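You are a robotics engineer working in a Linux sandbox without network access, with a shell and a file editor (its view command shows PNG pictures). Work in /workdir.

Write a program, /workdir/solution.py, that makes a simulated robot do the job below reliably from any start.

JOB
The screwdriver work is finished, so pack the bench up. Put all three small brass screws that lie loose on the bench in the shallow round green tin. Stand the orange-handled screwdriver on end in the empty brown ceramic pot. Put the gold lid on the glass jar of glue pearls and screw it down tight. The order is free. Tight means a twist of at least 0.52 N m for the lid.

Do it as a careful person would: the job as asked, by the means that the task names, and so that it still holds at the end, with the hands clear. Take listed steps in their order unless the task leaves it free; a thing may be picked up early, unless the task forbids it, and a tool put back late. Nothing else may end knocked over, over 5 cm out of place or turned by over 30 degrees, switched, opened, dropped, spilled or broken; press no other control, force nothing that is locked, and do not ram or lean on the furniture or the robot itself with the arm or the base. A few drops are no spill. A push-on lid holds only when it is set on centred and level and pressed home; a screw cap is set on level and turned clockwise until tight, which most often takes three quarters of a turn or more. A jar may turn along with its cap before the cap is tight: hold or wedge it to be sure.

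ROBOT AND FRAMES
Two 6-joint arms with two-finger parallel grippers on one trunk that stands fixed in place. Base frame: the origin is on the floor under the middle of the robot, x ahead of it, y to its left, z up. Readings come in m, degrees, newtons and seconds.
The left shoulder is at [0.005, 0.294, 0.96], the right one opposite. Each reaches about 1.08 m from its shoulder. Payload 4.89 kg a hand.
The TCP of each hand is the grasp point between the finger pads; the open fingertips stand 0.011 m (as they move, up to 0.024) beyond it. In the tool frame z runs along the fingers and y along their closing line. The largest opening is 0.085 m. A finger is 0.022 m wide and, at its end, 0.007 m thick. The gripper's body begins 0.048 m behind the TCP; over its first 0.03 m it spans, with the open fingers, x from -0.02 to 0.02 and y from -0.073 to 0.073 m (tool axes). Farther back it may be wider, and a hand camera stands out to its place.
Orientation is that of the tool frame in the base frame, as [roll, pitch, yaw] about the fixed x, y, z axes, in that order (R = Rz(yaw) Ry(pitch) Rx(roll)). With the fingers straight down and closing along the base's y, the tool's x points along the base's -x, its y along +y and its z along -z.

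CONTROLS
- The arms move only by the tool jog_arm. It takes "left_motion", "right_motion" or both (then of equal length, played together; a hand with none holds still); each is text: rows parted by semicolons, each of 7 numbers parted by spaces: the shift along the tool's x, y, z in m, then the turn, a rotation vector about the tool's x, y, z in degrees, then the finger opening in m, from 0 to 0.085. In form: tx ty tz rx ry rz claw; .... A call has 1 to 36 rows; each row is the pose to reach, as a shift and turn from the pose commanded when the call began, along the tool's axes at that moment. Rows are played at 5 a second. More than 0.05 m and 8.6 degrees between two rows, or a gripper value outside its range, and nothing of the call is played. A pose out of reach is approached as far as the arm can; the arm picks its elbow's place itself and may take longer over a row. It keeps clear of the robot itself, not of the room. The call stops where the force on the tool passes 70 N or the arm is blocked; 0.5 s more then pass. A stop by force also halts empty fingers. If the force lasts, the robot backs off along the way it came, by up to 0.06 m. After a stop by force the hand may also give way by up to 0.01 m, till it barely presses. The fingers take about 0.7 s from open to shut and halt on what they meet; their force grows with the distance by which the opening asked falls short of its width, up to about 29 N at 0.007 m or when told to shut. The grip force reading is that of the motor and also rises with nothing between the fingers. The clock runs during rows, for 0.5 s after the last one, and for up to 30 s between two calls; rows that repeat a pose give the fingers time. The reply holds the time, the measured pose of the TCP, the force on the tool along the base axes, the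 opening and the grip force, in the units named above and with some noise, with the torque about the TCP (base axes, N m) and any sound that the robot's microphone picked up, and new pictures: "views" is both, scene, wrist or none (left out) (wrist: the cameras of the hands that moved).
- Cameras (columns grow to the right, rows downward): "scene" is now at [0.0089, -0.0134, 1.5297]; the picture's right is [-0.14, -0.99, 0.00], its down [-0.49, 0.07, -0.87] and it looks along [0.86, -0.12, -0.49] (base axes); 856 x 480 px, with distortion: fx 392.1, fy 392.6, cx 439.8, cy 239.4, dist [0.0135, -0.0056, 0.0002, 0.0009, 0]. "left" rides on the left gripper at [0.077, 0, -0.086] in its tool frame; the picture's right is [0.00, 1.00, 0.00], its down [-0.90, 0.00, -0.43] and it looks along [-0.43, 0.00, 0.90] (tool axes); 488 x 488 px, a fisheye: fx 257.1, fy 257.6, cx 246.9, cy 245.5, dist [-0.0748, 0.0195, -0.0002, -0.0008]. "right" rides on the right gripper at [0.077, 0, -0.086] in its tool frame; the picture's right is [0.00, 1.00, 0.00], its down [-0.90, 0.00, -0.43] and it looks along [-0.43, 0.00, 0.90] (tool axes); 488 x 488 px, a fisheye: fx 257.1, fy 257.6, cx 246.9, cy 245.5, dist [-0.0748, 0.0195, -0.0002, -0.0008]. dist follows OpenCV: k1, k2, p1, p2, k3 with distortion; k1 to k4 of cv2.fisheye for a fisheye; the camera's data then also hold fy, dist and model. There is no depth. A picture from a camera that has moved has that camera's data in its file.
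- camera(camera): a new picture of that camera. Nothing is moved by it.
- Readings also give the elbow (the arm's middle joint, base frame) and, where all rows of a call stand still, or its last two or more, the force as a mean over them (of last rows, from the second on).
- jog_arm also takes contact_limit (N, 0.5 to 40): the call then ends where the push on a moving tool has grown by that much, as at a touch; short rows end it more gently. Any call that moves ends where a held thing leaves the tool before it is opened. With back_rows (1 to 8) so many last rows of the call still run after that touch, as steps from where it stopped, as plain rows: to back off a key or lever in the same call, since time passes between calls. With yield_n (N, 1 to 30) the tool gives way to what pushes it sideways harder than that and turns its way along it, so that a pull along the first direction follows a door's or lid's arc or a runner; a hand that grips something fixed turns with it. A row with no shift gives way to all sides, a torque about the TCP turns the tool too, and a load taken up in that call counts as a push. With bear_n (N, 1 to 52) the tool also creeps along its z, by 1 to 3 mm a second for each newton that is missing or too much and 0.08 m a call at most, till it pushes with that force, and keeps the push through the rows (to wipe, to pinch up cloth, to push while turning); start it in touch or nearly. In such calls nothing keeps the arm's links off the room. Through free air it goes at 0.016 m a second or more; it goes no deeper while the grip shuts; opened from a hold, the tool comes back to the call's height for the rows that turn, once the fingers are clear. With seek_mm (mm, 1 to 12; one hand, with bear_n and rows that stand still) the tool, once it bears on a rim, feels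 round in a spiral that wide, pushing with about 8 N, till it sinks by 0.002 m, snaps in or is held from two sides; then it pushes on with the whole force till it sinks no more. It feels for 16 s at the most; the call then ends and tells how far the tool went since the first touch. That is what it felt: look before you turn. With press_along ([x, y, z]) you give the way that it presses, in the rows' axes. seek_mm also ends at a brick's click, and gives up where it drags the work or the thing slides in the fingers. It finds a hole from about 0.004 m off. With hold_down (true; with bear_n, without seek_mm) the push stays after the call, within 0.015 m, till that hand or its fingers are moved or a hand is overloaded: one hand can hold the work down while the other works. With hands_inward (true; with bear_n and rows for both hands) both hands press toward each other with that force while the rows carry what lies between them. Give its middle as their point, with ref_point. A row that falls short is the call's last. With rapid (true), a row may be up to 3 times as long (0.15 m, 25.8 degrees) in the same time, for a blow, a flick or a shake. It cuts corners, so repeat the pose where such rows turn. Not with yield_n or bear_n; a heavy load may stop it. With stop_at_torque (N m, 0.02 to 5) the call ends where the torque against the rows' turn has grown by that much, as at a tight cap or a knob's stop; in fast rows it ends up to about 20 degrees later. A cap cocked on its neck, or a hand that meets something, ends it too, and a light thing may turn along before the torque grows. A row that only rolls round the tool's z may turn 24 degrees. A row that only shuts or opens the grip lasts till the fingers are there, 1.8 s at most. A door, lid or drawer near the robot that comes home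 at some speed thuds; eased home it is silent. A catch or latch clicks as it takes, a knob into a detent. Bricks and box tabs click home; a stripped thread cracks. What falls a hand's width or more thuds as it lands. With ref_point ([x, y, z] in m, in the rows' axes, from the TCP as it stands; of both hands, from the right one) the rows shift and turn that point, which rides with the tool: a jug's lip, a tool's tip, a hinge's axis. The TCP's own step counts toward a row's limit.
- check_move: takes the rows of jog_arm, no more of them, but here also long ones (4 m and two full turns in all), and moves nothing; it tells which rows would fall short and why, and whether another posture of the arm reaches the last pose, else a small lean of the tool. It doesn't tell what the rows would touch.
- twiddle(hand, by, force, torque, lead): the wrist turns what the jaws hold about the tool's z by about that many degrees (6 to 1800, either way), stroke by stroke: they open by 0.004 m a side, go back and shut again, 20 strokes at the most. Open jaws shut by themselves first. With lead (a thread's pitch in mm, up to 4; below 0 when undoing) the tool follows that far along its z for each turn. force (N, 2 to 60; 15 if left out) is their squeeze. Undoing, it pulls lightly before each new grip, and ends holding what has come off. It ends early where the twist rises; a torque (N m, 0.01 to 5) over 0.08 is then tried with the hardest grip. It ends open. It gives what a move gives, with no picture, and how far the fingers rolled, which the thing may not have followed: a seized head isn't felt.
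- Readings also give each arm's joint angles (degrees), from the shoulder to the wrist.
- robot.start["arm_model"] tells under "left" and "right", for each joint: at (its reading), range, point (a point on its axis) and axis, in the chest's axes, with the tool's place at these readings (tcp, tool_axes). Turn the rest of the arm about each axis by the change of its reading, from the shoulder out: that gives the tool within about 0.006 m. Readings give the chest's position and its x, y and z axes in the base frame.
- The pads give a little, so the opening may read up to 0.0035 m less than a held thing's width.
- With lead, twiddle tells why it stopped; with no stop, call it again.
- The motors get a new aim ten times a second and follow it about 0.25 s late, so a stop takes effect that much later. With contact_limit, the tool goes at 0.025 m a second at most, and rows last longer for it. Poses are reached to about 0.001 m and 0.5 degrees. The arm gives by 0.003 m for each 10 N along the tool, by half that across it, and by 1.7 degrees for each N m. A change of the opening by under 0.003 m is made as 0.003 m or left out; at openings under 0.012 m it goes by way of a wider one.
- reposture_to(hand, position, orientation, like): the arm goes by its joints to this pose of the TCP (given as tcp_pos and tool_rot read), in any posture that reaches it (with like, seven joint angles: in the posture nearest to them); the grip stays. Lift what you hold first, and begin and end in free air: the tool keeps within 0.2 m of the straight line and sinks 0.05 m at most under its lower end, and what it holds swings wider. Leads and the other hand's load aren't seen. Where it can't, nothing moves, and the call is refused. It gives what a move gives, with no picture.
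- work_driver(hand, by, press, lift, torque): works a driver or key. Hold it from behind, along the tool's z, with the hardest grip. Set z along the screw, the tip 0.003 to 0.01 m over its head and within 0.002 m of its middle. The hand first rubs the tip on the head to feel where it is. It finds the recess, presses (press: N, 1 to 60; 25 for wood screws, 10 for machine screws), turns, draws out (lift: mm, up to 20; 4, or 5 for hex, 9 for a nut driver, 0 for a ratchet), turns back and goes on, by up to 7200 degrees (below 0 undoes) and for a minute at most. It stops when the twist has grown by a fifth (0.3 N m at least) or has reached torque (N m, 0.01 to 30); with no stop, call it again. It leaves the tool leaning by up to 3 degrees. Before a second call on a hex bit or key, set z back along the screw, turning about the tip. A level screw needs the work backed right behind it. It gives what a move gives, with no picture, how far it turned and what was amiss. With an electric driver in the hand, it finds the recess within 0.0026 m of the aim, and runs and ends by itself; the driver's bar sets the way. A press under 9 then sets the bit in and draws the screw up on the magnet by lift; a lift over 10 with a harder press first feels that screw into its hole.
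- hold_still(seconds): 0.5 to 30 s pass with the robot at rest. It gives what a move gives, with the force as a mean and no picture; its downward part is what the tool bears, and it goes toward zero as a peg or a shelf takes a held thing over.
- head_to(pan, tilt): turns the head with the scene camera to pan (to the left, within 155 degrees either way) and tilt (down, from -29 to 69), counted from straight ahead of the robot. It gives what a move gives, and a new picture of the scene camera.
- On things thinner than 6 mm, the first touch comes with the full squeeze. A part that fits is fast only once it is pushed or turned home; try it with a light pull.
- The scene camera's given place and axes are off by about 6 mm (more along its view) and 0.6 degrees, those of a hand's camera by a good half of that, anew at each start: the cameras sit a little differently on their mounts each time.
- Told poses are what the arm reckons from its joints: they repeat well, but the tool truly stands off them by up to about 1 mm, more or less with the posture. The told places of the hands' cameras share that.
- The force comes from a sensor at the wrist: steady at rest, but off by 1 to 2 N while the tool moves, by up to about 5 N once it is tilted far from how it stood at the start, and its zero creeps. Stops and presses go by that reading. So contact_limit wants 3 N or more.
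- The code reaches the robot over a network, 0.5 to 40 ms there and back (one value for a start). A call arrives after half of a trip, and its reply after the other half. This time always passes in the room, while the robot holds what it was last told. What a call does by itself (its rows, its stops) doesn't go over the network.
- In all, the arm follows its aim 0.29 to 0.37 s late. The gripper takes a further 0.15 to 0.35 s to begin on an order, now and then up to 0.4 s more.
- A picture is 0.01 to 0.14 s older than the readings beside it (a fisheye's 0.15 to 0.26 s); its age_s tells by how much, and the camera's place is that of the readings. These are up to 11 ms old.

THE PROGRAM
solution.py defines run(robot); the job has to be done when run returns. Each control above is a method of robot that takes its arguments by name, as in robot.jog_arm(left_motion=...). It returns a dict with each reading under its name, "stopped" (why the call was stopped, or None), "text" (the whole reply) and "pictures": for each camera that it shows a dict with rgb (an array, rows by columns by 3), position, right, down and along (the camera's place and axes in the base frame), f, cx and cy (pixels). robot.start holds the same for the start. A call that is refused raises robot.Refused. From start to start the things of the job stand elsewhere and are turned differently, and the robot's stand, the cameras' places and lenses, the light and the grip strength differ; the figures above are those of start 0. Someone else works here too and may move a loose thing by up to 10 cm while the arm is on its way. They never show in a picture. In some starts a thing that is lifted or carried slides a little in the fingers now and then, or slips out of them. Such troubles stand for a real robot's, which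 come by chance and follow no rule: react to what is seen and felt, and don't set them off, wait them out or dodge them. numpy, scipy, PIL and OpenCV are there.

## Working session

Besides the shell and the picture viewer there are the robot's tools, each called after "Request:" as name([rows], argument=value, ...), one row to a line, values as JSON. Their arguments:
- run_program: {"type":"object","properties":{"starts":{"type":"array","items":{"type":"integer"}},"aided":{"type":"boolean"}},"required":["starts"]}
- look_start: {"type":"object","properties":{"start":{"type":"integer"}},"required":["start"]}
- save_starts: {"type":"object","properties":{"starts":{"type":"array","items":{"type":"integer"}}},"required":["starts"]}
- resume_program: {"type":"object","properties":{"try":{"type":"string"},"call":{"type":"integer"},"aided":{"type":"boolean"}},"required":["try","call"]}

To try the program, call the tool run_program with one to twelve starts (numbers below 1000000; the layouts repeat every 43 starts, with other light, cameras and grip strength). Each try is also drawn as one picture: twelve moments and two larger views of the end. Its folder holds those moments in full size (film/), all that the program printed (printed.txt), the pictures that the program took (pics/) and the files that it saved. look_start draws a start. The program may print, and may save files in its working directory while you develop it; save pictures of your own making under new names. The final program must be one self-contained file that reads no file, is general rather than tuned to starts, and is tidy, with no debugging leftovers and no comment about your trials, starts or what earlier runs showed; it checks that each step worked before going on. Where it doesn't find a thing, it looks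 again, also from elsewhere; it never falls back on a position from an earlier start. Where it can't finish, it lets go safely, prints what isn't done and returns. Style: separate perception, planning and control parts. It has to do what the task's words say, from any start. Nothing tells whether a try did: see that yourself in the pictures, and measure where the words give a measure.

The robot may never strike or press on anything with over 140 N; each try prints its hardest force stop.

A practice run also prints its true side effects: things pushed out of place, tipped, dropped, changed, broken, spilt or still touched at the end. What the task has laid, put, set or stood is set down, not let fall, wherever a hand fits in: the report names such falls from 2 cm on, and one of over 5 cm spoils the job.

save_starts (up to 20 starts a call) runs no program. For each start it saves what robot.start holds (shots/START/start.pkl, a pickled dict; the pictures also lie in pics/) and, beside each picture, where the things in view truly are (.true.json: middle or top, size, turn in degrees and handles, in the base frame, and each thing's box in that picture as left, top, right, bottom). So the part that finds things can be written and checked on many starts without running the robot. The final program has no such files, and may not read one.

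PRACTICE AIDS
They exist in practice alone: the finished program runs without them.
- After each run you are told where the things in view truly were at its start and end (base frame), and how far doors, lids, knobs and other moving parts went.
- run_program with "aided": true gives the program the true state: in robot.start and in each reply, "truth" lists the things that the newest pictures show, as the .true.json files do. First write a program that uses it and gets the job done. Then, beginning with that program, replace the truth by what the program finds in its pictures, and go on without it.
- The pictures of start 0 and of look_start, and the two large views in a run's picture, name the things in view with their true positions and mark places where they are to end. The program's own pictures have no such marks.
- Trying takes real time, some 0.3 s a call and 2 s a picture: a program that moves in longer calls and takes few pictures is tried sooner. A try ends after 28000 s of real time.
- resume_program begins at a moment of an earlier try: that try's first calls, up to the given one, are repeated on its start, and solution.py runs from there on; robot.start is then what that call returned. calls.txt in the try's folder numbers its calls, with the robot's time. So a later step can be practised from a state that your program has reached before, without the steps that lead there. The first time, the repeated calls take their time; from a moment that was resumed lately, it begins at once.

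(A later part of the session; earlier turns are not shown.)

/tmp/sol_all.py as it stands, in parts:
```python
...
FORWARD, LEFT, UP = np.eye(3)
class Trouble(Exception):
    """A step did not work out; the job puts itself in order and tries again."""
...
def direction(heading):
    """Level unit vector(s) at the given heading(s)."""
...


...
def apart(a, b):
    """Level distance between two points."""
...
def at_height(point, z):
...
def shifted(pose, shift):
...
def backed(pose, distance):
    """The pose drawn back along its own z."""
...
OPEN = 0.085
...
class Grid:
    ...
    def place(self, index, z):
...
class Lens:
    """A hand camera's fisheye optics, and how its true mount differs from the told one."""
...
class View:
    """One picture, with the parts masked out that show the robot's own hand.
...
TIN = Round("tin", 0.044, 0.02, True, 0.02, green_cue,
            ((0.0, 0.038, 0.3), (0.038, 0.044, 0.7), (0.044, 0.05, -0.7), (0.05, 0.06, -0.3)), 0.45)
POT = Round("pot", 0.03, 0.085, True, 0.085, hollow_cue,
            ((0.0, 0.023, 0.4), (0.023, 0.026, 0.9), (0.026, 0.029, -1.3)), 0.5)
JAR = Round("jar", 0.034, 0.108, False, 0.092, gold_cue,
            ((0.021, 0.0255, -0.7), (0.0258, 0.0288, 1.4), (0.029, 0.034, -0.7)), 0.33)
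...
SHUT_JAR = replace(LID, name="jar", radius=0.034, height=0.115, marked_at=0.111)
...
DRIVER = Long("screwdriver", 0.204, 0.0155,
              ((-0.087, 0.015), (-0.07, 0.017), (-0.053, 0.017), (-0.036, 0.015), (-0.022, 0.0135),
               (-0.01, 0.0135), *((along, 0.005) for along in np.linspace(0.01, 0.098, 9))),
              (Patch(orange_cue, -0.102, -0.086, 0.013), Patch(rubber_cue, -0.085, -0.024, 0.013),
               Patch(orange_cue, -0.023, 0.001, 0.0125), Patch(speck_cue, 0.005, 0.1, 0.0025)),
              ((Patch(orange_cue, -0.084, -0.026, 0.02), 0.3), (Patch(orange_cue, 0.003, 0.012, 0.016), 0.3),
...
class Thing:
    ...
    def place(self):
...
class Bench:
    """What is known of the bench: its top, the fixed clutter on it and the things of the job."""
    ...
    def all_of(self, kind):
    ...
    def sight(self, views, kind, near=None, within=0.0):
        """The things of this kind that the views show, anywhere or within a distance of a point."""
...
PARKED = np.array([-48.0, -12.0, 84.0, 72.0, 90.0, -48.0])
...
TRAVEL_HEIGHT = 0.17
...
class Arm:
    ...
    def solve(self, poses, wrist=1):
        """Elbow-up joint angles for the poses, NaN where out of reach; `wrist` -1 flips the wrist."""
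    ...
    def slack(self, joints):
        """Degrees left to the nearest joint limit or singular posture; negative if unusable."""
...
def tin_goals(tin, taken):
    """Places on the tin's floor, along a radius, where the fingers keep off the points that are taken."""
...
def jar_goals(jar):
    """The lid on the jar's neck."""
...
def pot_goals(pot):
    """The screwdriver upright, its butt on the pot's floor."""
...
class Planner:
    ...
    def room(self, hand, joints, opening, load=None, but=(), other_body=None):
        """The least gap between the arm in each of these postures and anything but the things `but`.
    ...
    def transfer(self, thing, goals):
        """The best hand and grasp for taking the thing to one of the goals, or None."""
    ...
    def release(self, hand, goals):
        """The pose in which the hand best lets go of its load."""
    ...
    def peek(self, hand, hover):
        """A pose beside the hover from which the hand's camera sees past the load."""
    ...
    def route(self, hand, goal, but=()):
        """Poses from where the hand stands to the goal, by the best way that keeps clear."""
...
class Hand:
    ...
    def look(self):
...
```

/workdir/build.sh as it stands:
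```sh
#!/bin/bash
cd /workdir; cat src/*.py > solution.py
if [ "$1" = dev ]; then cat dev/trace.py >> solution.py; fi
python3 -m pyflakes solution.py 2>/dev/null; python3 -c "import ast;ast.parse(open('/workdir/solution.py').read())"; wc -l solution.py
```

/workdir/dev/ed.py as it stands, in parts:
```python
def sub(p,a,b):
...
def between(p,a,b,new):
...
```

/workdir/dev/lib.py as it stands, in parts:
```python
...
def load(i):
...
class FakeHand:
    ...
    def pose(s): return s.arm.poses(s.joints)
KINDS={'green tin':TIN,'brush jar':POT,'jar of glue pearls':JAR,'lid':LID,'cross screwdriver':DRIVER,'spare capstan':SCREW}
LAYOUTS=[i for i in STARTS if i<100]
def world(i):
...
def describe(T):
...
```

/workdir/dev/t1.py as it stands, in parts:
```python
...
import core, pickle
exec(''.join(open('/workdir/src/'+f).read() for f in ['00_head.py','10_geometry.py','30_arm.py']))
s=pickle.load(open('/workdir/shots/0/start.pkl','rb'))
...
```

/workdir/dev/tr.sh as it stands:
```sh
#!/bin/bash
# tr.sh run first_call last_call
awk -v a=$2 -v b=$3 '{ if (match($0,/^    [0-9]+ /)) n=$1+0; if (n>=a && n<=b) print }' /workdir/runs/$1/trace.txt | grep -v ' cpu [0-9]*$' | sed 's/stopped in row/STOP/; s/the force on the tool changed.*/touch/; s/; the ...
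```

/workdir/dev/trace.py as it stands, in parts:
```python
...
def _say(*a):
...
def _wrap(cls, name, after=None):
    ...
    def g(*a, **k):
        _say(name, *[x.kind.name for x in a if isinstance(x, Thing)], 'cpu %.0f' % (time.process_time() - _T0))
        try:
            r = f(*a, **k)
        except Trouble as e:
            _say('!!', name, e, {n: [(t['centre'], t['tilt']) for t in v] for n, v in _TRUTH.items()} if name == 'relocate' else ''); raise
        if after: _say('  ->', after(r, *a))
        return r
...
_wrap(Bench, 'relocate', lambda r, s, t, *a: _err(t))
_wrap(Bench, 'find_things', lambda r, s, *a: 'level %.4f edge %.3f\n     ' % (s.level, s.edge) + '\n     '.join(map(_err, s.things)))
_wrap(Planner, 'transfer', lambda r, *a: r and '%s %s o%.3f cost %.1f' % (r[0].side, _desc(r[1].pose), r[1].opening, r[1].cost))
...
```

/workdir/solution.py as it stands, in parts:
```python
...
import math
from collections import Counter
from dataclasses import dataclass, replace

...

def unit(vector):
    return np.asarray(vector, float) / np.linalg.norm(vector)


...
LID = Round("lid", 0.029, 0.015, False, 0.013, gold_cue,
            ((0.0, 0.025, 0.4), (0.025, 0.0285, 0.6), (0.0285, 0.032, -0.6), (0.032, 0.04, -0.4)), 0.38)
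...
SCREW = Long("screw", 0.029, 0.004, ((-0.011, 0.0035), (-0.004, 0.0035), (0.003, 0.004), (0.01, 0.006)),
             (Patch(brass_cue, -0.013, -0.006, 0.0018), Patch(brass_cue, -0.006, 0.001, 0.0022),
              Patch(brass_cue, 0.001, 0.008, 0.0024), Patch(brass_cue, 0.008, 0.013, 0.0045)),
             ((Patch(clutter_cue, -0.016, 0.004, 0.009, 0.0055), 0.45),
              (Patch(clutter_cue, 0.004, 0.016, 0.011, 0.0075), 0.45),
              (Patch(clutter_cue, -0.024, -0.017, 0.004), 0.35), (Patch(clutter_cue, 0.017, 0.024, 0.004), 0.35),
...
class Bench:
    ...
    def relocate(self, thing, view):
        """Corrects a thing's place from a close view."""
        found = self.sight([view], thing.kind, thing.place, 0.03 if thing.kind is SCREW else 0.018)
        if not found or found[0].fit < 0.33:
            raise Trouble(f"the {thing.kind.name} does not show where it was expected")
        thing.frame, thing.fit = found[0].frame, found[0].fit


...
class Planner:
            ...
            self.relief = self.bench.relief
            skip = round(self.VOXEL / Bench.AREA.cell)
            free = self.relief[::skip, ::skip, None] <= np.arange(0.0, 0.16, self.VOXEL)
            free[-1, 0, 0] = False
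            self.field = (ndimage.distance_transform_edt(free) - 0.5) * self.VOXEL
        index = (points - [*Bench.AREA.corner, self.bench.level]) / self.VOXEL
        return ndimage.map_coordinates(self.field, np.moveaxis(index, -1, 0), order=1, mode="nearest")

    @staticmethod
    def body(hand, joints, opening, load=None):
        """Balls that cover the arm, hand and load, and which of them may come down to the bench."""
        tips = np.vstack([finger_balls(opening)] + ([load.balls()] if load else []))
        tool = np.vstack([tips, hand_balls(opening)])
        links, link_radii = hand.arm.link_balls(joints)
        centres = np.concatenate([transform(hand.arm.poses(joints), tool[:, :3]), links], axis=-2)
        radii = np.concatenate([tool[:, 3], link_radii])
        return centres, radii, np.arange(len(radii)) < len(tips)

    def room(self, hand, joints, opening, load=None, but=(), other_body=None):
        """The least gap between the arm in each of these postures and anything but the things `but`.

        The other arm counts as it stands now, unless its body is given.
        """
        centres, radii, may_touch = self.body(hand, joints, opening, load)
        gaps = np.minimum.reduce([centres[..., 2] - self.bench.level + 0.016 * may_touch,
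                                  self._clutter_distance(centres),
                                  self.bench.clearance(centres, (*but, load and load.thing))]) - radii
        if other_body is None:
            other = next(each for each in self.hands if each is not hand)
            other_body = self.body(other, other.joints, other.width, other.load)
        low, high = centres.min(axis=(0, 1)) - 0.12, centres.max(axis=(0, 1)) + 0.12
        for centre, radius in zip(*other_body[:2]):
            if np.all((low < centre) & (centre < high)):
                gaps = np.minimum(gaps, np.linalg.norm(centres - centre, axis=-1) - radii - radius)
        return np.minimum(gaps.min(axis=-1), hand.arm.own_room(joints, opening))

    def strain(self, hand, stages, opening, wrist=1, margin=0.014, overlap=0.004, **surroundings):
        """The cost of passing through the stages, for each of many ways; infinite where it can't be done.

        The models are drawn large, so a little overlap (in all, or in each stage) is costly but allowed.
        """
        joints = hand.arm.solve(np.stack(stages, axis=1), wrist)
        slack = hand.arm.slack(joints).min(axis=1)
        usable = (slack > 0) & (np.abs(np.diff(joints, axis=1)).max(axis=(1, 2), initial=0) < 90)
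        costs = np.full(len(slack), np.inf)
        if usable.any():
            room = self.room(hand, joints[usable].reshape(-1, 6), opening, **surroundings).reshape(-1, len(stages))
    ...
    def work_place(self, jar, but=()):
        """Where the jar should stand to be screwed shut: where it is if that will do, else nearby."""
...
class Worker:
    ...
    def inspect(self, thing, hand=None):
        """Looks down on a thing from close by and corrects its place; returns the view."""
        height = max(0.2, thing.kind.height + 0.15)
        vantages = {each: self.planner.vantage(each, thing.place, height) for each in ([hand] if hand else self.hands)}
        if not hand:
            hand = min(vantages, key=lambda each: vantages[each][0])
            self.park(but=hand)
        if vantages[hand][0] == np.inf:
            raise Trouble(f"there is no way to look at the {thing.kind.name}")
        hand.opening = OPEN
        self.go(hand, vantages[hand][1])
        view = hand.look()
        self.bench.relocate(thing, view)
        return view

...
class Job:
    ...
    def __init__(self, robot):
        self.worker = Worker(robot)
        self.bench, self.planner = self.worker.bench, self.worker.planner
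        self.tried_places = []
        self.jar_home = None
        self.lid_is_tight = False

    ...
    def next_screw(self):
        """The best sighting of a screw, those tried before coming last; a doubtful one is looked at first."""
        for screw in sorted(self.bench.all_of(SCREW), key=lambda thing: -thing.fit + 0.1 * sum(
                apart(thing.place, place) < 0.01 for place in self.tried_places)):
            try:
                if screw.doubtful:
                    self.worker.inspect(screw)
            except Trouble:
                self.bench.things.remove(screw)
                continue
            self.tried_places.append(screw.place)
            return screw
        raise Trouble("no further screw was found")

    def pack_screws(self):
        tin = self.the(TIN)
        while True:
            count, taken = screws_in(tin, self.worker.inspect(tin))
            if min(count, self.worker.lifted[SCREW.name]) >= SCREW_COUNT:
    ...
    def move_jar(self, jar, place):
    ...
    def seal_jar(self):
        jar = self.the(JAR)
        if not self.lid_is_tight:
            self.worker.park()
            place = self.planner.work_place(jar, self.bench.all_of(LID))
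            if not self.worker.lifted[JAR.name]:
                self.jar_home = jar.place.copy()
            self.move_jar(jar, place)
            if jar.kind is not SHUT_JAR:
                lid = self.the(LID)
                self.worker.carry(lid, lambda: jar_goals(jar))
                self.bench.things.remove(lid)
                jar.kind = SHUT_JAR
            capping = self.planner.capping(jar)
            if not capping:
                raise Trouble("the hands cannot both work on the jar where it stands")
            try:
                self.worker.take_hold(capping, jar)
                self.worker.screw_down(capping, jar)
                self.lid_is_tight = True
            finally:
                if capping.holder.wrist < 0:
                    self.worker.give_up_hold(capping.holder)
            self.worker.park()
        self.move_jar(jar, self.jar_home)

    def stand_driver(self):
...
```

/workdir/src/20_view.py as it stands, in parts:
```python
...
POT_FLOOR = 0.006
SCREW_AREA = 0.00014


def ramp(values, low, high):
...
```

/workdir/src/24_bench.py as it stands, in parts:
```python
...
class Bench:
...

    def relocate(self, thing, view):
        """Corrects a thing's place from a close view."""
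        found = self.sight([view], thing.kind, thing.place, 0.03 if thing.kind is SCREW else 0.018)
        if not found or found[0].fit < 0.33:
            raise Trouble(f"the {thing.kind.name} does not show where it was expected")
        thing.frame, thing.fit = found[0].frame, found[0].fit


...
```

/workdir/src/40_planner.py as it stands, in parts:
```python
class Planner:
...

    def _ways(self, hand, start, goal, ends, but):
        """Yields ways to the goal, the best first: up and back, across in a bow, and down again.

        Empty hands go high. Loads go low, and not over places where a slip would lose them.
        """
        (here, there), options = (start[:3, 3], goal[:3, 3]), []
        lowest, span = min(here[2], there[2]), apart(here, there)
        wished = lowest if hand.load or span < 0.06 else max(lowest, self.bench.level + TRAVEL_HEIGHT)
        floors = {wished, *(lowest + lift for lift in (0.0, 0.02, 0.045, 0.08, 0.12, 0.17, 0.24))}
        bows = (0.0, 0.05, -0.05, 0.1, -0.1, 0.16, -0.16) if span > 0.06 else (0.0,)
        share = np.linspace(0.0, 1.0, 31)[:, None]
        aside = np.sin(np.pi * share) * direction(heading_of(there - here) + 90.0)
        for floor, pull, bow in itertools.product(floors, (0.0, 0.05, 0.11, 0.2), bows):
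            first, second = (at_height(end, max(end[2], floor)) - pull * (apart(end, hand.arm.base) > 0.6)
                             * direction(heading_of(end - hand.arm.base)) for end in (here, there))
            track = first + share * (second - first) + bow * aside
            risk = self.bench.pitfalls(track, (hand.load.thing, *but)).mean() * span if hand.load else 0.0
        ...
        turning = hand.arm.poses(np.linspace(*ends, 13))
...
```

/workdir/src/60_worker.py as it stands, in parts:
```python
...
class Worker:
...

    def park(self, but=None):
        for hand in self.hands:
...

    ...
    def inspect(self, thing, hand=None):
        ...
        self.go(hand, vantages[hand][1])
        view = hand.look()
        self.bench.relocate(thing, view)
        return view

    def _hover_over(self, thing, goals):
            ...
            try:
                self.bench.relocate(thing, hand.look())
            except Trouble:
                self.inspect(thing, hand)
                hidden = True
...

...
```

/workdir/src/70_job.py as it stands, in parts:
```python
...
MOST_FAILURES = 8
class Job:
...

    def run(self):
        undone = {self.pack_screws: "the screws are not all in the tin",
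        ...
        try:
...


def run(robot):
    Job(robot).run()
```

```bash
cd /workdir && dev/tr.sh 015_start5 155 185 200; cat runs/015_start5/printed.txt
```

```text
    155 513s r jog 22  (0.7522 -0.3273 0.1840 h-20 l0 r0) w0.0853 [0.3, 0.7, 0.2] Tz 0.03 
    156 camera right pic 55
    157 517s r jog 16  (0.8341 -0.2724 0.1828 h-110 l0 r0) w0.0853 [0.0, 0.1, -0.5] Tz 0.03 
    158 camera right pic 56
    159 523s r jog 24  (0.7458 -0.0314 0.1850 h30 l0 r0) w0.0853 [0.6, -0.1, 0.0] Tz 0.03 
    160 camera right pic 57
    161 528s r jog 23  (0.4191 -0.6173 0.3194 h0 l0 r0) w0.0853 [0.0, 0.0, -0.2] Tz 0.03 
  -> level 0.9347 edge 0.622
     tin (0.7696 -0.4842 h0) fit 0.84 err (-1 -1) z0.010 yaw-100 tilt0
     pot (0.8249 -0.0955 h0) fit 1.01 err (-0 -1) z0.042 yaw-23 tilt0
     jar (0.8017 0.0273 h0) fit 0.65 err (-0 -2) z0.054 yaw-53 tilt0
     lid (0.7710 0.1986 h0) fit 0.72 err (1 -1) z0.007 yaw+90 tilt0
     screwdriver (0.6750 0.0615 h67) fit 0.63 err (1 -1) z0.015 yaw-0 tilt0
     screw (0.9125 -0.6460 h-81) fit 0.48 err (157 -169) z0.007 yaw+110 tilt115
     screw (0.9475 -0.2685 h67) fit 0.46 err (192 209) z0.007 yaw-100 tilt115
     screw (0.6275 0.0070 h80) fit 0.45 err (-128 484) z0.007 yaw-87 tilt115
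     screw (1.1335 -0.2385 h93) fit 0.34 err (379 238) z0.007 yaw-74 tilt115
     screw (0.9125 -0.6140 h98) fit 0.34 err (157 -137) z0.007 yaw-69 tilt115
  -> None
  -> None
  -> right (0.7782 0.0268 0.0506 h-140 l-80 r0) t80/90 cost 0.8
  -> left (0.8017 0.0273 0.0847 h-90 l6 r0) o0.085 cost 0.8
  -> None
  -> None
  -> None
  -> right (0.7788 0.0562 0.0506 h-130 l-80 r0) t90/90 cost 0.0
  -> left (0.8017 0.0273 0.0847 h-90 l6 r0) o0.085 cost 0.8
  -> left (0.8017 0.0273 0.0847 h-90 l6 r0) o0.085 cost 0.8
    162 557s l jog 24  (0.8014 0.0328 0.1464 h-90 l6 r0) w0.0853 [0.0, -0.1, -0.2] Tz -0.01 
    163 camera left pic 58
  -> jar (0.8041 0.0264 h0) fit 0.72 err (2 -3) z0.054 yaw-53 tilt0
  -> left (0.8041 0.0264 0.0847 h-90 l6 r0) o0.085 cost 0.6
    164 559s l jog 4  (0.8043 0.0328 0.1441 h-90 l6 r0) w0.0853 [-0.2, 0.0, -0.1] Tz -0.02 
    165 564s l jog 22 c (0.8037 0.0270 0.0851 h-90 l6 r0) w0.0853 [-0.5, -0.2, 0.5] Tz 0.01 
    166 566s l jog 3  (0.8038 0.0269 0.0853 h-90 l6 r0) w0.0672 [-1.9, 0.2, 2.7] Tz -0.01 
    167 568s l jog 3  (0.8045 0.0288 0.0993 h-90 l6 r0) w0.0672 [-0.1, -0.2, -2.4] Tz -0.01 
    168 570s l jog 5  (0.7819 0.0597 0.1042 h-90 l6 r0) w0.0568 [-1.0, -0.4, 3.3] Tz 0.01 STOP 5 (left hand): the held thing left the tool
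!! set_down the left arm was stopped: STOP 5 (left hand): the held thing left the tool
!! place the left arm was stopped: STOP 5 (left hand): the held thing left the tool
!! seal_jar the left arm was stopped: STOP 5 (left hand): the held thing left the tool
    169 572s l jog 5  (0.8025 0.0281 0.1067 h-90 l6 r0) w0.0548 [-2.2, 2.6, 5.8] Tz -0.04 
    170 573s l jog 2  (0.8032 0.0275 0.1069 h-90 l6 r0) w0.0548 [-3.0, 3.7, 8.3] Tz -0.07 
    171 574s l jog 2  (0.8040 0.0269 0.1069 h-90 l6 r0) w0.0548 [-3.3, 4.1, 10.6] Tz -0.04 
    172 575s l jog 16 c (0.8047 0.0259 0.1084 h-90 l6 r0) w0.0536 [-1.1, 1.7, 3.4] Tz -0.02 STOP 3 (left hand): touch
    173 576s l jog 2  (0.8041 0.0269 0.1083 h-90 l6 r0) w0.0536 [0.4, 0.8, 9.9] Tz -0.04 
!! set_down the jar did not come to rest at the height where it should 
!! recover the jar did not come to rest at the height where it should 
    174 578s l jog 4  (0.8043 0.0267 0.1083 h-90 l6 r0) w0.0536 [0.7, 1.8, 14.0] Tz -0.01 
    175 579s l jog 2  (0.8040 0.0267 0.1083 h-90 l6 r0) w0.0536 [3.4, 1.3, 19.6] Tz -0.02 
    176 580s l jog 2  (0.8041 0.0272 0.1083 h-90 l7 r0) w0.0536 [4.1, 1.0, 24.8] Tz -0.03 
    177 581s l jog 17 c (0.8041 0.0270 0.1086 h-90 l7 r0) w0.0536 [0.9, -0.7, 3.0] Tz -0.02 STOP 3 (left hand): touch
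    178 582s l jog 2  (0.8040 0.0266 0.1088 h-90 l6 r0) w0.0536 [2.5, 1.0, 7.0] Tz 0.0 
!! set_down the jar did not come to rest at the height where it should 
!! recover the jar did not come to rest at the height where it should 
    179 584s l jog 4  (0.8035 0.0265 0.1087 h-90 l6 r0) w0.0536 [2.6, -0.8, 14.9] Tz 0.0 
    180 585s l jog 2  (0.8038 0.0265 0.1086 h-90 l6 r0) w0.0532 [2.6, -0.4, 18.9] Tz -0.04 
    181 586s l jog 2  (0.8034 0.0270 0.1086 h-90 l6 r0) w0.0532 [1.9, -2.2, 25.8] Tz -0.01 
    182 587s l jog 17 c (0.8036 0.0268 0.1089 h-90 l6 r0) w0.0532 [0.3, -0.8, 2.2] Tz 0.01 STOP 2 (left hand): touch
    183 588s l jog 2  (0.8035 0.0273 0.1092 h-90 l6 r0) w0.0532 [0.4, -1.8, 7.9] Tz 0.02 
!! set_down the jar did not come to rest at the height where it should 
!! recover the jar did not come to rest at the height where it should 
    184 590s l jog 4  (0.8038 0.0270 0.1091 h-90 l6 r0) w0.0532 [0.7, -0.6, 14.7] Tz 0.02 
    185 591s l jog 2  (0.8036 0.0272 0.1092 h-90 l6 r0) w0.0532 [1.6, -0.6, 22.1] Tz 0.01 
Trouble: the fingers shut to 0.0000 m, which is not the screw.
Trouble: the screw does not show where it was expected.
Trouble: the fingers shut to 0.0000 m, which is not the screw.
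Trouble: no hand can take the screw where it belongs.
Trouble: the left arm was stopped: stopped in row 5 (left hand): the held thing left the tool; the commanded pose is now the measured one.
Trouble: the jar did not come to rest at the height where it should.
Trouble: the jar did not come to rest at the height where it should.
Trouble: the jar did not come to rest at the height where it should.
Trouble: the jar did not come to rest at the height where it should.
Trouble: the jar did not come to rest at the height where it should.
Trouble: the jar did not come to rest at the height where it should.
Trouble: the jar did not come to rest at the height where it should.
Trouble: the jar did not come to rest at the height where it should.
Trouble: the jar did not come to rest at the height where it should.
Trouble: the jar did not come to rest at the height where it should.
Trouble: the jar did not come to rest at the height where it should.
Trouble: the jar did not come to rest at the height where it should.
Trouble: the jar did not come to rest at the height where it should.
Trouble: the jar did not come to rest at the height where it should.
Trouble: the jar did not come to rest at the height where it should.
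Trouble: the jar did not come to rest at the height where it should.
Trouble: the jar did not come to rest at the height where it should.
Trouble: the jar did not come to rest at the height where it should.
Trouble: the jar did not come to rest at the height where it should.
Traceback (most recent call last):
  File "solution.py", line 1755, in run
    job.run()
    ~~~~~~~^^
  File "solution.py", line 1678, in run
    self.worker.recover()
    ~~~~~~~~~~~~~~~~~~~^^
  File "solution.py", line 1736, in g
    r = f(*a, **k)
  File "solution.py", line 1574, in recover
    self.set_down(hand, hand.load.taken_at, 0.02, 0.02)
    ~~~~~~~~~~~~~^^^^^^^^^^^^^^^^^^^^^^^^^^^^^^^^^^^^^^
  File "solution.py", line 1736, in g
    r = f(*a, **k)
  File "solution.py", line 1497, in set_down
    raise Trouble(f"the {thing.kind.name} did not come to rest at the height where it should")
<run_path>.Trouble: the jar did not come to rest at the height where it should

calls 268 time 690.6 cpu 166
```

```bash
cd /workdir && cat > /tmp/r1.py <<'EOF'
exec(open('/workdir/dev/lib.py').read())
import re
rows=[]
for run in sorted(glob.glob('/workdir/runs/02[2-9]_*/log.pkl')+glob.glob('/workdir/runs/015_*/log.pkl')+glob.glob('/workdir/runs/014_*/log.pkl')):
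    d=pickle.load(open(run,'rb')); B=Bench(); B.level,B.edge=d['level'],d['edge']; last={}
    for k,(n,side,r,R) in enumerate(d['log']):
        seen=set()
        for t in r.get('truth',[]):
            if t['name'] in KINDS: last[t['name']]=t; seen.add(t['name'])
        tcp=np.array(R[side+'_tcp_pos'])
        if k<9 or 0.165<tcp[2]-0.935<0.19 and R[side+'_width']>0.08 and 'load' not in R and abs(tcp[2]-0.935-0.179)>0.002: continue
        p=r['pictures'][side]; L=Lens(p); L.mount=d['mounts'][side]; v=View(p,L,R[side+'_width'])
        for name,kind in (('brush jar',POT),('jar of glue pearls',JAR)):
            if name not in last: continue
            c=at_height(last[name]['centre'],B.level)
            if apart(c,tcp)>0.35: continue
            shut=kind is JAR and 'lid' in last and apart(last['lid']['centre'],c)<0.02
            full=kind is POT and 'cross screwdriver' in last and apart(last['cross screwdriver']['centre'],c)<0.03
            if full: continue
            kk=SHUT_JAR if shut else kind
            for a in (0,120,240):
                near=c+0.07*direction(a+37.0*k)
                f=B.sight([v],kk,near,0.11)
                rows.append((run.split('/')[-2],k,'shut' if shut else kind.name,apart(c,tcp),f[0].fit if f else 0,apart(f[0].place,c) if f else -1,R.get('load',[''])[0],tcp[2]-0.935))
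pickle.dump(rows,open('/tmp/r1.pkl','wb'))
for nm in ('pot','jar','shut'):
    X=[r for r in rows if r[2]==nm]
    print(nm,len(X))
    for lo,hi in ((0,.06),(.06,.1),(.1,.14),(.14,.2),(.2,.35)):
        Y=[r for r in X if lo<=r[3]<hi]
        if Y: print('  d %.2f-%.2f n %d found %d good %d  fits'%(lo,hi,len(Y),sum(r[4]>0 for r in Y),sum(0<=r[5]<0.012 for r in Y)),np.percentile([r[4] for r in Y if 0<=r[5]<0.012] or [0],[0,10,50]).round(2))
    for r in sorted({(r[0],r[1],round(r[3],2),round(r[4],2),round(r[5],3),r[6]) for r in X if r[5]>=0.012},key=lambda r:-r[3])[:25]: print('    false',r)
EOF
OMP_NUM_THREADS=1 timeout 550 python3 /tmp/r1.py
```

```text
pot 768
  d 0.00-0.06 n 6 found 6 good 6  fits [0.97 0.97 0.99]
  d 0.06-0.10 n 66 found 36 good 36  fits [0.57 0.75 0.97]
  d 0.10-0.14 n 132 found 63 good 63  fits [0.78 0.89 0.96]
  d 0.14-0.20 n 153 found 60 good 60  fits [0.51 0.68 0.9 ]
  d 0.20-0.35 n 411 found 15 good 15  fits [0.78 0.78 0.83]
jar 444
  d 0.00-0.06 n 117 found 117 good 117  fits [0.56 0.62 0.81]
  d 0.06-0.10 n 27 found 21 good 21  fits [0.52 0.52 0.72]
  d 0.10-0.14 n 69 found 27 good 27  fits [0.41 0.52 0.67]
  d 0.14-0.20 n 51 found 6 good 6  fits [0.46 0.46 0.47]
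  d 0.20-0.35 n 180 found 0 good 0  fits [0. 0. 0.]
shut 408
  d 0.00-0.06 n 45 found 45 good 45  fits [0.42 0.48 0.68]
  d 0.06-0.10 n 99 found 96 good 96  fits [0.51 0.59 0.73]
  d 0.10-0.14 n 75 found 33 good 33  fits [0.39 0.45 0.58]
  d 0.14-0.20 n 75 found 27 good 24  fits [0.5  0.5  0.67]
  d 0.20-0.35 n 114 found 38 good 36  fits [0.41 0.45 0.63]
    false ('025_start14', 34, 0.18, 0.38, 0.017, '')
    false ('022_start28', 81, 0.24, 0.38, 0.089, '')
```

```bash
cd /workdir && cp -r src /tmp/src_025 && cat > /tmp/e1.py <<'EOF'
exec(open('/workdir/dev/ed.py').read())
sub('20_view','SCREW_AREA = 0.00014\n','SCREW_AREA = 0.00014\nMOVED_BY_AT_MOST = 0.11\n')
sub('24_bench','''    def relocate(self, thing, view):''','''    def tallest_near(self, points, distance):
        """The height of the tallest thing that stands within this distance of the points, or may by now."""
        return max((thing.kind.height for thing in self.things if min(
            apart(thing.place, point) for point in points) < distance + MOVED_BY_AT_MOST), default=0.0)

    def review(self, view):
        """Makes sure that the view shows none of the tall things in a new place."""
        for thing in self.all_of(POT) + self.all_of(JAR):
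            for found in self.sight([view], thing.kind, thing.place, MOVED_BY_AT_MOST):
                if found.fit > 0.45 and apart(found.place, thing.place) > 0.025:
                    thing.frame = found.frame
                    raise Trouble(f"the {thing.kind.name} has been moved")

    def relocate(self, thing, view):''')
sub('40_planner','''    def _ways(self, hand, start, goal, ends, but):
        """Yields ways to the goal, the best first: up and back, across in a bow, and down again.

        Empty hands go high. Loads go low, and not over places where a slip would lose them.
        """
        (here, there), options = (start[:3, 3], goal[:3, 3]), []
        lowest, span = min(here[2], there[2]), apart(here, there)
        wished = lowest if hand.load or span < 0.06 else max(lowest, self.bench.level + TRAVEL_HEIGHT)
''','''    def _travel_height(self, hand, here, there):
        """Empty hands go high, the glass jar stays low, and other loads just clear what may be in their way."""
        if apart(here, there) < 0.06 or hand.load and hand.load.thing.kind.name == JAR.name:
            return 0.0
        if hand.load:
            return self.bench.tallest_near(np.linspace(here, there, 15), 0.07) + 0.04
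        return TRAVEL_HEIGHT

    def _ways(self, hand, start, goal, ends, but):
        """Yields ways to the goal, the best first: up and back, across in a bow, and down again.

        Loads keep off places where a slip would lose them.
        """
        (here, there), options = (start[:3, 3], goal[:3, 3]), []
        lowest, span = min(here[2], there[2]), apart(here, there)
        wished = max(lowest, self.bench.level + self._travel_height(hand, here, there))
''')
sub('60_worker','''    def park(self, but=None):''','''    def look(self, hand):
        view = hand.look()
        self.bench.review(view)
        return view

    def park(self, but=None):''')
sub('60_worker','''        view = hand.look()
        self.bench.relocate(thing, view)
        return view''','''        view = self.look(hand)
        self.bench.relocate(thing, view)
        return view''')
sub('60_worker','''            try:
                self.bench.relocate(thing, hand.look())
            except Trouble:''','''            view = self.look(hand)
            try:
                self.bench.relocate(thing, view)
            except Trouble:''')
sub('60_worker','''            view = hand.look()
            if target is POT and not''','''            view = self.look(hand)
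            if target is POT and not''')
EOF
python3 /tmp/e1.py; cat dev/ed.py; grep -n "lifted" src/*.py
```

```text
def sub(p,a,b):
    p='/workdir/src/'+p; s=open(p).read(); assert s.count(a)==1,(p,a,s.count(a)); open(p,'w').write(s.replace(a,b))
def between(p,a,b,new):
    p='/workdir/src/'+p; s=open(p).read(); i=s.index(a); j=s.index(b,i); open(p,'w').write(s[:i]+new+s[j:])
src/24_bench.py:133:    def find_things(self, views, lifted):
src/24_bench.py:134:        """Models the bench anew. `lifted` counts what has been taken up, and so may be in its place by now."""
src/24_bench.py:137:        shut = self.sight(views, SHUT_JAR) if lifted[LID.name] else []
src/24_bench.py:140:        if pot and lifted[DRIVER.name] and collar_shows(pot[0], views):
src/60_worker.py:21:        self.surveys, self.lifted = 0, Counter()
src/60_worker.py:36:        height = SURVEY_HEIGHT + (0.06 if self.lifted[DRIVER.name] else 0.0)
src/60_worker.py:49:        self.bench.find_things(views, self.lifted)
src/60_worker.py:119:        self.lifted[thing.kind.name] += 1
src/70_job.py:44:            if min(count, self.worker.lifted[SCREW.name]) >= SCREW_COUNT:
src/70_job.py:59:            if not self.worker.lifted[JAR.name]:Traceback (most recent call last):
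  File "/tmp/e1.py", line 2, in <module>
    sub('20_view','SCREW_AREA = 0.00014\n','SCREW_AREA = 0.00014\nMOVED_BY_AT_MOST = 0.11\n')
    ~~~^^^^^^^^^^^^^^^^^^^^^^^^^^^^^^^^^^^^^^^^^^^^^^^^^^^^^^^^^^^^^^^^^^^^^^^^^^^^^^^^^^^^^^
  File "<string>", line 2, in sub
FileNotFoundError: [Errno 2] No such file or directory: '/workdir/src/20_view'
```

```bash
cd /workdir && sed -i "s#p='/workdir/src/'+p;#p='/workdir/src/'+p+('' if p.endswith('.py') else '.py');#" dev/ed.py && python3 /tmp/e1.py && cat > /tmp/e2.py <<'EOF'
exec(open('/workdir/dev/ed.py').read())
sub('10_geometry','''def unit(vector):''','''class OutOfSight(Trouble):
    """A thing does not show where it was expected."""


def unit(vector):''')
sub('24_bench','''raise Trouble(f"the {thing.kind.name} does not show where it was expected")''','''raise OutOfSight(f"the {thing.kind.name} does not show where it was expected")''')
sub('24_bench','''`lifted` counts what has been taken up, and so may be in its place by now.''','''`lifted` tells what has been taken up, and so may be in its place by now.''')
sub('60_worker','''            view = self.look(hand)
            try:
                self.bench.relocate(thing, view)
            except Trouble:''','''            try:
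                self.bench.relocate(thing, self.look(hand))
            except OutOfSight:''')
sub('60_worker','''raise Trouble(f"there is no way to look at''','''raise OutOfSight(f"there is no way to look at''')
sub('60_worker','''        self.surveys, self.lifted = 0, Counter()
''','''        self.surveys = 0
        self.lifted = defaultdict(list)  # for each kind of thing, the places where one was taken up
''')
sub('60_worker','''        self.lifted[thing.kind.name] += 1
''','''        self.lifted[thing.kind.name].append(thing.place)
''')
sub('00_head','from collections import Counter\n','from collections import Counter, defaultdict\n')
sub('70_job','''min(count, self.worker.lifted[SCREW.name])''','''min(count, len(self.worker.lifted[SCREW.name]))''')
sub('70_job','''        self.jar_home = None
''','')
sub('70_job','''            place = self.planner.work_place(jar, self.bench.all_of(LID))
            if not self.worker.lifted[JAR.name]:
                self.jar_home = jar.place.copy()
            self.move_jar(jar, place)
''','''            self.move_jar(jar, self.planner.work_place(jar, self.bench.all_of(LID)))
''')
sub('70_job','''        self.move_jar(jar, self.jar_home)
''','''        if self.worker.lifted[JAR.name]:
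            self.move_jar(jar, self.worker.lifted[JAR.name][0])
''')
sub('70_job','''            try:
                if screw.doubtful:
                    self.worker.inspect(screw)
            except Trouble:
                self.bench.things.remove(screw)
                continue
            self.tried_places.append(screw.place)
            return screw
''','''            self.tried_places.append(screw.place)
            try:
                if screw.doubtful:
                    self.worker.inspect(screw)
                return screw
            except OutOfSight:
                self.bench.things.remove(screw)
''')
EOF
python3 /tmp/e2.py; ./build.sh dev; python3 -c "import ast;ast.parse(open('/workdir/solution.py').read())"; cat /tmp/p6.py
```

```text
1978 solution.py
exec(open('/workdir/dev/lib.py').read())
np.set_printoptions(precision=3,suppress=True,linewidth=200)
rng=np.random.default_rng(int(sys.argv[1])); n=bad=0; t0=time.time()
for i in rng.permutation(LAYOUTS):
    B,H,P=world(i)
    for h in H:
        poses=[h.arm.poses(PARKED)]
        for t in B.things:
            if t.kind in (TIN,POT): 
                c,p=P.vantage(h,t.place,0.2)
                if c<np.inf: poses.append(p)
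                continue
            g=grasps_for(t); g=g[rng.permutation(len(g.cost))[:150]]; c=P._grasp_costs(h,t,g); ok=np.nonzero(c<4)[0]
            poses+= [backed(g.pose[k],HOVER) for k in ok[:3]]
        for _ in range(6):
            a,b=rng.choice(len(poses),2) 
            h.joints=h.arm.solve(poses[a]); h.opening=h.width=0.05; n+=1
            try: P.route(h,poses[b])
            except Trouble as e: bad+=1; print(i,h.side,e,h.joints.round(),h.arm.solve(poses[b]).round(),poses[a][:3,3],poses[b][:3,3],P.room(h,np.array([h.joints,h.arm.solve(poses[b])]),0.05),flush=True)
        h.joints=PARKED.copy(); h.opening=h.width=OPEN
    if time.time()-t0>400: break
print(n,bad)
```

```bash
cd /workdir && cat > /tmp/p7.py <<'EOF'
exec(open('/workdir/dev/lib.py').read())
np.set_printoptions(precision=3,suppress=True,linewidth=200)
for i in LAYOUTS[int(sys.argv[1])::2]:
    B,H,P=world(i); out=[]
    tin,pot,jar=(B.all_of(k)[0] for k in (TIN,POT,JAR))
    for t in list(B.things):
        if t.kind is SCREW: goals=tin_goals(tin,np.zeros((0,3)))
        elif t.kind is LID: goals=jar_goals(jar)
        elif t.kind is DRIVER: goals=pot_goals(pot)
        else: continue
        plan=P.transfer(t,goals)
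        if not plan: out.append(t.kind.name+':noplan'); continue
        h,g=plan; h.load=g.load(t); h.opening=0; h.width=float(g.width); h.joints=h.arm.solve(backed(g.pose,0.028))
        try:
            hover=shifted(P.release(h,goals),goals.rise*UP); pk=P.peek(h,hover); w=P.route(h,pk)
            z=w[:,2,3]-B.level; d=np.linalg.norm(w[:,:2,3]-w[0,:2,3],axis=1); e=np.linalg.norm(w[:,:2,3]-w[-1,:2,3],axis=1); mid=(d>0.02)&(e>0.02)
            out.append('%s %.0f-%.0f n%d'%(t.kind.name[-5:],z[mid].min()*1e3 if mid.any() else 0,z.max()*1e3,len(w)))
        except Trouble as e: out.append('%s:%s'%(t.kind.name,e))
        h.load=None; h.joints=PARKED.copy(); h.opening=h.width=OPEN
    print(i,' | '.join(out),flush=True)
EOF
(OMP_NUM_THREADS=1 timeout 550 python3 /tmp/p7.py 0 > /tmp/o0 &  OMP_NUM_THREADS=1 timeout 550 python3 /tmp/p7.py 1 > /tmp/o1; wait); cat /tmp/o0 /tmp/o1
```

```text
0 screw 60-60 n12 | screw 60-60 n15 | screw 125-125 n28 | river 223-223 n41 | lid 115-148 n21
2 river 223-223 n39 | lid 89-169 n26 | screw 125-125 n22 | screw 125-125 n29 | screw 74-74 n17
4 river 151-226 n39 | screw 125-125 n29 | lid 115-148 n20 | screw 104-148 n24 | screw 72-72 n10
7 river 223-223 n37 | lid 89-169 n27 | screw 103-148 n33 | screw 85-125 n21 | screw 60-60 n12
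10 screw 125-125 n21 | screw 125-125 n21 | river 84-202 n35 | lid 148-148 n23 | screw 99-125 n28
12 river 149-224 n35 | screw 125-125 n24 | screw 102-148 n32 | lid 86-148 n25 | screw 125-125 n25
15 screw 60-60 n8 | screw 125-125 n35 | river 89-202 n35 | lid 115-148 n21 | screw 60-60 n13
17 river 223-223 n37 | screw 93-125 n34 | lid 148-148 n16 | screw 60-60 n16 | screw 60-60 n9
20 screw 125-125 n21 | river 148-223 n35 | screw 125-125 n17 | lid 115-148 n21 | screw 125-125 n18
22 river 115-223 n45 | screw 97-97 n30 | lid 115-148 n13 | screw 125-125 n31 | screw 0-58 n5
25 screw 60-60 n11 | screw 72-72 n23 | river 148-223 n32 | screw 125-125 n21 | lid 115-148 n14
28 screw 97-97 n26 | river 175-202 n37 | lid 148-148 n29 | screw 92-92 n25 | screw 125-125 n17
1 screw 125-125 n14 | screw 60-60 n8 | river 148-223 n31 | lid 90-169 n26 | screw 98-98 n22
3 river 223-223 n35 | screw 72-72 n22 | lid 115-148 n27 | screw 60-60 n13 | screw 72-72 n11
5 river 223-223 n39 | lid 89-169 n28 | screw 60-60 n24 | screw 60-60 n17 | screw 60-60 n13
8 screw 125-125 n38 | river 223-223 n34 | screw 148-148 n36 | lid 115-148 n21 | screw 85-125 n26
11 river 223-223 n37 | lid 148-148 n23 | screw 71-71 n13 | screw 125-125 n23 | screw 60-60 n16
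14 river 119-228 n44 | screw 148-148 n34 | lid 148-148 n19 | screw 125-125 n23 | screw 97-97 n18
16 screw 72-72 n14 | screw 148-148 n35 | river 152-228 n36 | screw 85-125 n26 | lid 115-148 n20
18 river 148-223 n35 | lid 115-148 n22 | screw 98-125 n18 | screw 60-60 n6 | screw 72-72 n23
21 screw 125-125 n24 | screw 125-125 n16 | river 148-223 n40 | lid 89-169 n24 | screw 125-125 n15
23 screw 60-60 n8 | river 223-223 n38 | lid 148-148 n33 | screw 60-60 n14 | screw 72-72 n19
27 screw 98-98 n27 | river 151-226 n33 | lid 89-169 n27 | screw 125-125 n15 | screw 98-98 n19
29 screw 72-72 n13 | screw 60-60 n17 | screw 60-60 n20 | river 126-298 n48 | lid 148-148 n16
```

```bash
cd /workdir && cat > /tmp/p8.py <<'EOF'
exec(open('/workdir/dev/lib.py').read())
np.set_printoptions(precision=3,suppress=True,linewidth=250)
for i in (3,7):
    B,H,P=world(i); out=[]
    pot=B.all_of(POT)[0]; t=B.all_of(DRIVER)[0]; goals=pot_goals(pot)
    h,g=P.transfer(t,goals); h.load=g.load(t); h.opening=0; h.width=float(g.width); h.joints=h.arm.solve(backed(g.pose,0.028))
    hover=shifted(P.release(h,goals),goals.rise*UP); pk=P.peek(h,hover)
    ends=np.array([h.joints,h.arm.solve(pk)]); print(i,describe(h.pose),h.pose[:3,3],describe(pk),pk[:3,3],ends.round(),P.room(h,ends,0.028,h.load))
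    for k,w in enumerate(itertools.islice(P._ways(h,h.pose,pk,ends,()),3)):
        j=h.arm.solve(w); print('  z',((w[:,2,3]-B.level)*1e3).round().astype(int)); print('  room',(P.room(h,j,0.028,h.load)*1e3).round().astype(int),h.arm.slack(j).min())
EOF
OMP_NUM_THREADS=1 timeout 550 python3 /tmp/p8.py
```

```text
3 h-101 l-25 r0 [0.732 0.17  0.988] h-59 l65 r0 [0.873 0.    1.136] [[ 18.  36.  68. 100. 115. -82.]
 [  8.  43.  63. 159.  44. -29.]] [0.035 0.016]
  z [ 71  89 107 125 128 131 135 138 141 144 147 151 154 157 160 163 167 170 173 176 179 183 186 189 192 195 199 202 202]
  room [44 44 44 44 48 53 55 57 59 61 61 56 55 56 60 66 63 62 63 68 68 53 41 26 12  9 15 16 16] 30.140531521733408
  z [ 69  85 101 117 133 136 139 142 145 148 150 153 156 159 162 165 167 170 173 176 179 182 185 187 190 193 196 199 202 202]
  room [44 44 44 44 44 48 53 55 57 59 61 61 56 55 56 60 67 65 64 65 70 69 55 43 26 13 10 15 16 16] 30.140531521733408
  z [ 71  89 107 125 128 130 133 136 139 141 144 147 150 152 155 158 161 163 166 169 172 174 177 180 183 185 188 191 194 196 199 202 202]
  room [44 44 44 44 48 52 55 56 53 39 26 15  7  2  1  4 10 20 31 39 38 39 41 48 59 59 44 33 21 11 14 16 16] 30.140531521733408
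7 h-89 l-25 r0 [ 0.76  -0.001  0.988] h-30 l65 r0 [ 0.788 -0.24   1.137] [[ 14.  40.  63. 110.  66. 106.]
 [ 16.  27.  91. 174. 130.  23.]] [0.032 0.016]
  z [ 72  91 110 129 148 150 152 154 156 158 160 161 163 165 167 169 171 173 175 177 179 181 183 184 186 188 190 192 194 196 198 200 202 202]
  room [32 33 33 34 40 26 15  9  7  6  4  2  5 16 29 42 54 61 60 59 58 54 53 51 52 51 49 47 45 35 20 14 16 16] 18.144621411367837
  z [ 73  93 113 133 136 138 140 143 145 147 150 152 155 157 159 162 164 166 169 171 173 176 178 180 183 185 188 190 192 195 197 199 202 202]
  room [32 33 33 35 20  5 -4 -5 -6 -8 -9 -4 10 23 36 49 60 61 58 55 51 49 47 48 52 50 48 46 44 32 19 14 16 16] 20.119795318401202
  z [ 72  91 110 129 148 150 152 154 156 158 160 162 165 167 169 171 173 175 177 179 181 183 185 187 189 191 193 196 198 200 202 202]
  room [32 33 33 34 40 31 22 15  9  5  3  1  4 11 22 34 46 60 59 57 56 54 53 51 49 47 36 23 14 14 16 16] 35.47691960469925
```

```bash
cd /workdir && cat > /tmp/e3.py <<'EOF'
exec(open('/workdir/dev/ed.py').read())
between('70_job','    def run(self):','\n\ndef run(robot):','''    @staticmethod
    def attempt(*steps):
        """Takes the steps in turn and tells whether they all went through; no fault may leave a load aloft."""
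        try:
            for step in steps:
                step()
        except Exception as trouble:
            print(f"Trouble: {trouble}.")
            return False
        return True

    def run(self):
        undone = {self.pack_screws: "the screws are not all in the tin",
                  self.seal_jar: "the jar does not stand in its place with the lid tight",
                  self.stand_driver: "the screwdriver does not stand in the pot"}
        failures, up_to_date = Counter(), False
        while undone:
            part = min(undone, key=lambda each: failures[each] // (MOST_FAILURES // 2))
            if failures[part] >= MOST_FAILURES:
                break
            preparations = () if up_to_date else (self.worker.empty_hands, self.worker.survey)
            up_to_date = self.attempt(*preparations, part)
            if up_to_date:
                del undone[part]
            else:
                failures[part] += 1
        self.attempt(self.worker.empty_hands)
        self.attempt(self.worker.park)
        for complaint in undone.values():
            print(f"Not done: {complaint}.")
''')
s=open('/workdir/dev/trace.py').read()
s=s.replace('''        if after: _say(''','''        except Exception as e:
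            if not getattr(e, 'told', 0): print(traceback.format_exc()); e.told = 1
            raise
        if after: _say(''')
s=s.replace("_wrap(Bench, 'find_things'","_wrap(Bench, 'review')\n_wrap(Bench, 'find_things'")
open('/workdir/dev/trace.py','w').write(s)
EOF
python3 /tmp/e3.py; ./build.sh dev; tail -45 src/70_job.py; python3 -c "import ast;ast.parse(open('/workdir/solution.py').read())"
```

```text
1985 solution.py
        pot = self.the(POT)
        if pot.kind is FULL_POT:
            return
        driver = self.the(DRIVER)
        self.worker.carry(driver, lambda: pot_goals(pot))
        self.bench.things.remove(driver)
        pot.kind = FULL_POT
        hand = min(self.worker.hands, key=lambda each: apart(each.pose[:3, 3], pot.place))
        if not collar_shows(pot, [hand.look()]):
            raise Trouble("the screwdriver does not show in the pot")

    @staticmethod
    def attempt(*steps):
        """Takes the steps in turn and tells whether they all went through; no fault may leave a load aloft."""
        try:
            for step in steps:
                step()
        except Exception as trouble:
            print(f"Trouble: {trouble}.")
            return False
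        return True

    def run(self):
        undone = {self.pack_screws: "the screws are not all in the tin",
                  self.seal_jar: "the jar does not stand in its place with the lid tight",
                  self.stand_driver: "the screwdriver does not stand in the pot"}
        failures, up_to_date = Counter(), False
        while undone:
            part = min(undone, key=lambda each: failures[each] // (MOST_FAILURES // 2))
            if failures[part] >= MOST_FAILURES:
                break
            preparations = () if up_to_date else (self.worker.empty_hands, self.worker.survey)
            up_to_date = self.attempt(*preparations, part)
            if up_to_date:
                del undone[part]
            else:
                failures[part] += 1
        self.attempt(self.worker.empty_hands)
        self.attempt(self.worker.park)
        for complaint in undone.values():
            print(f"Not done: {complaint}.")


def run(robot):
    Job(robot).run()
```

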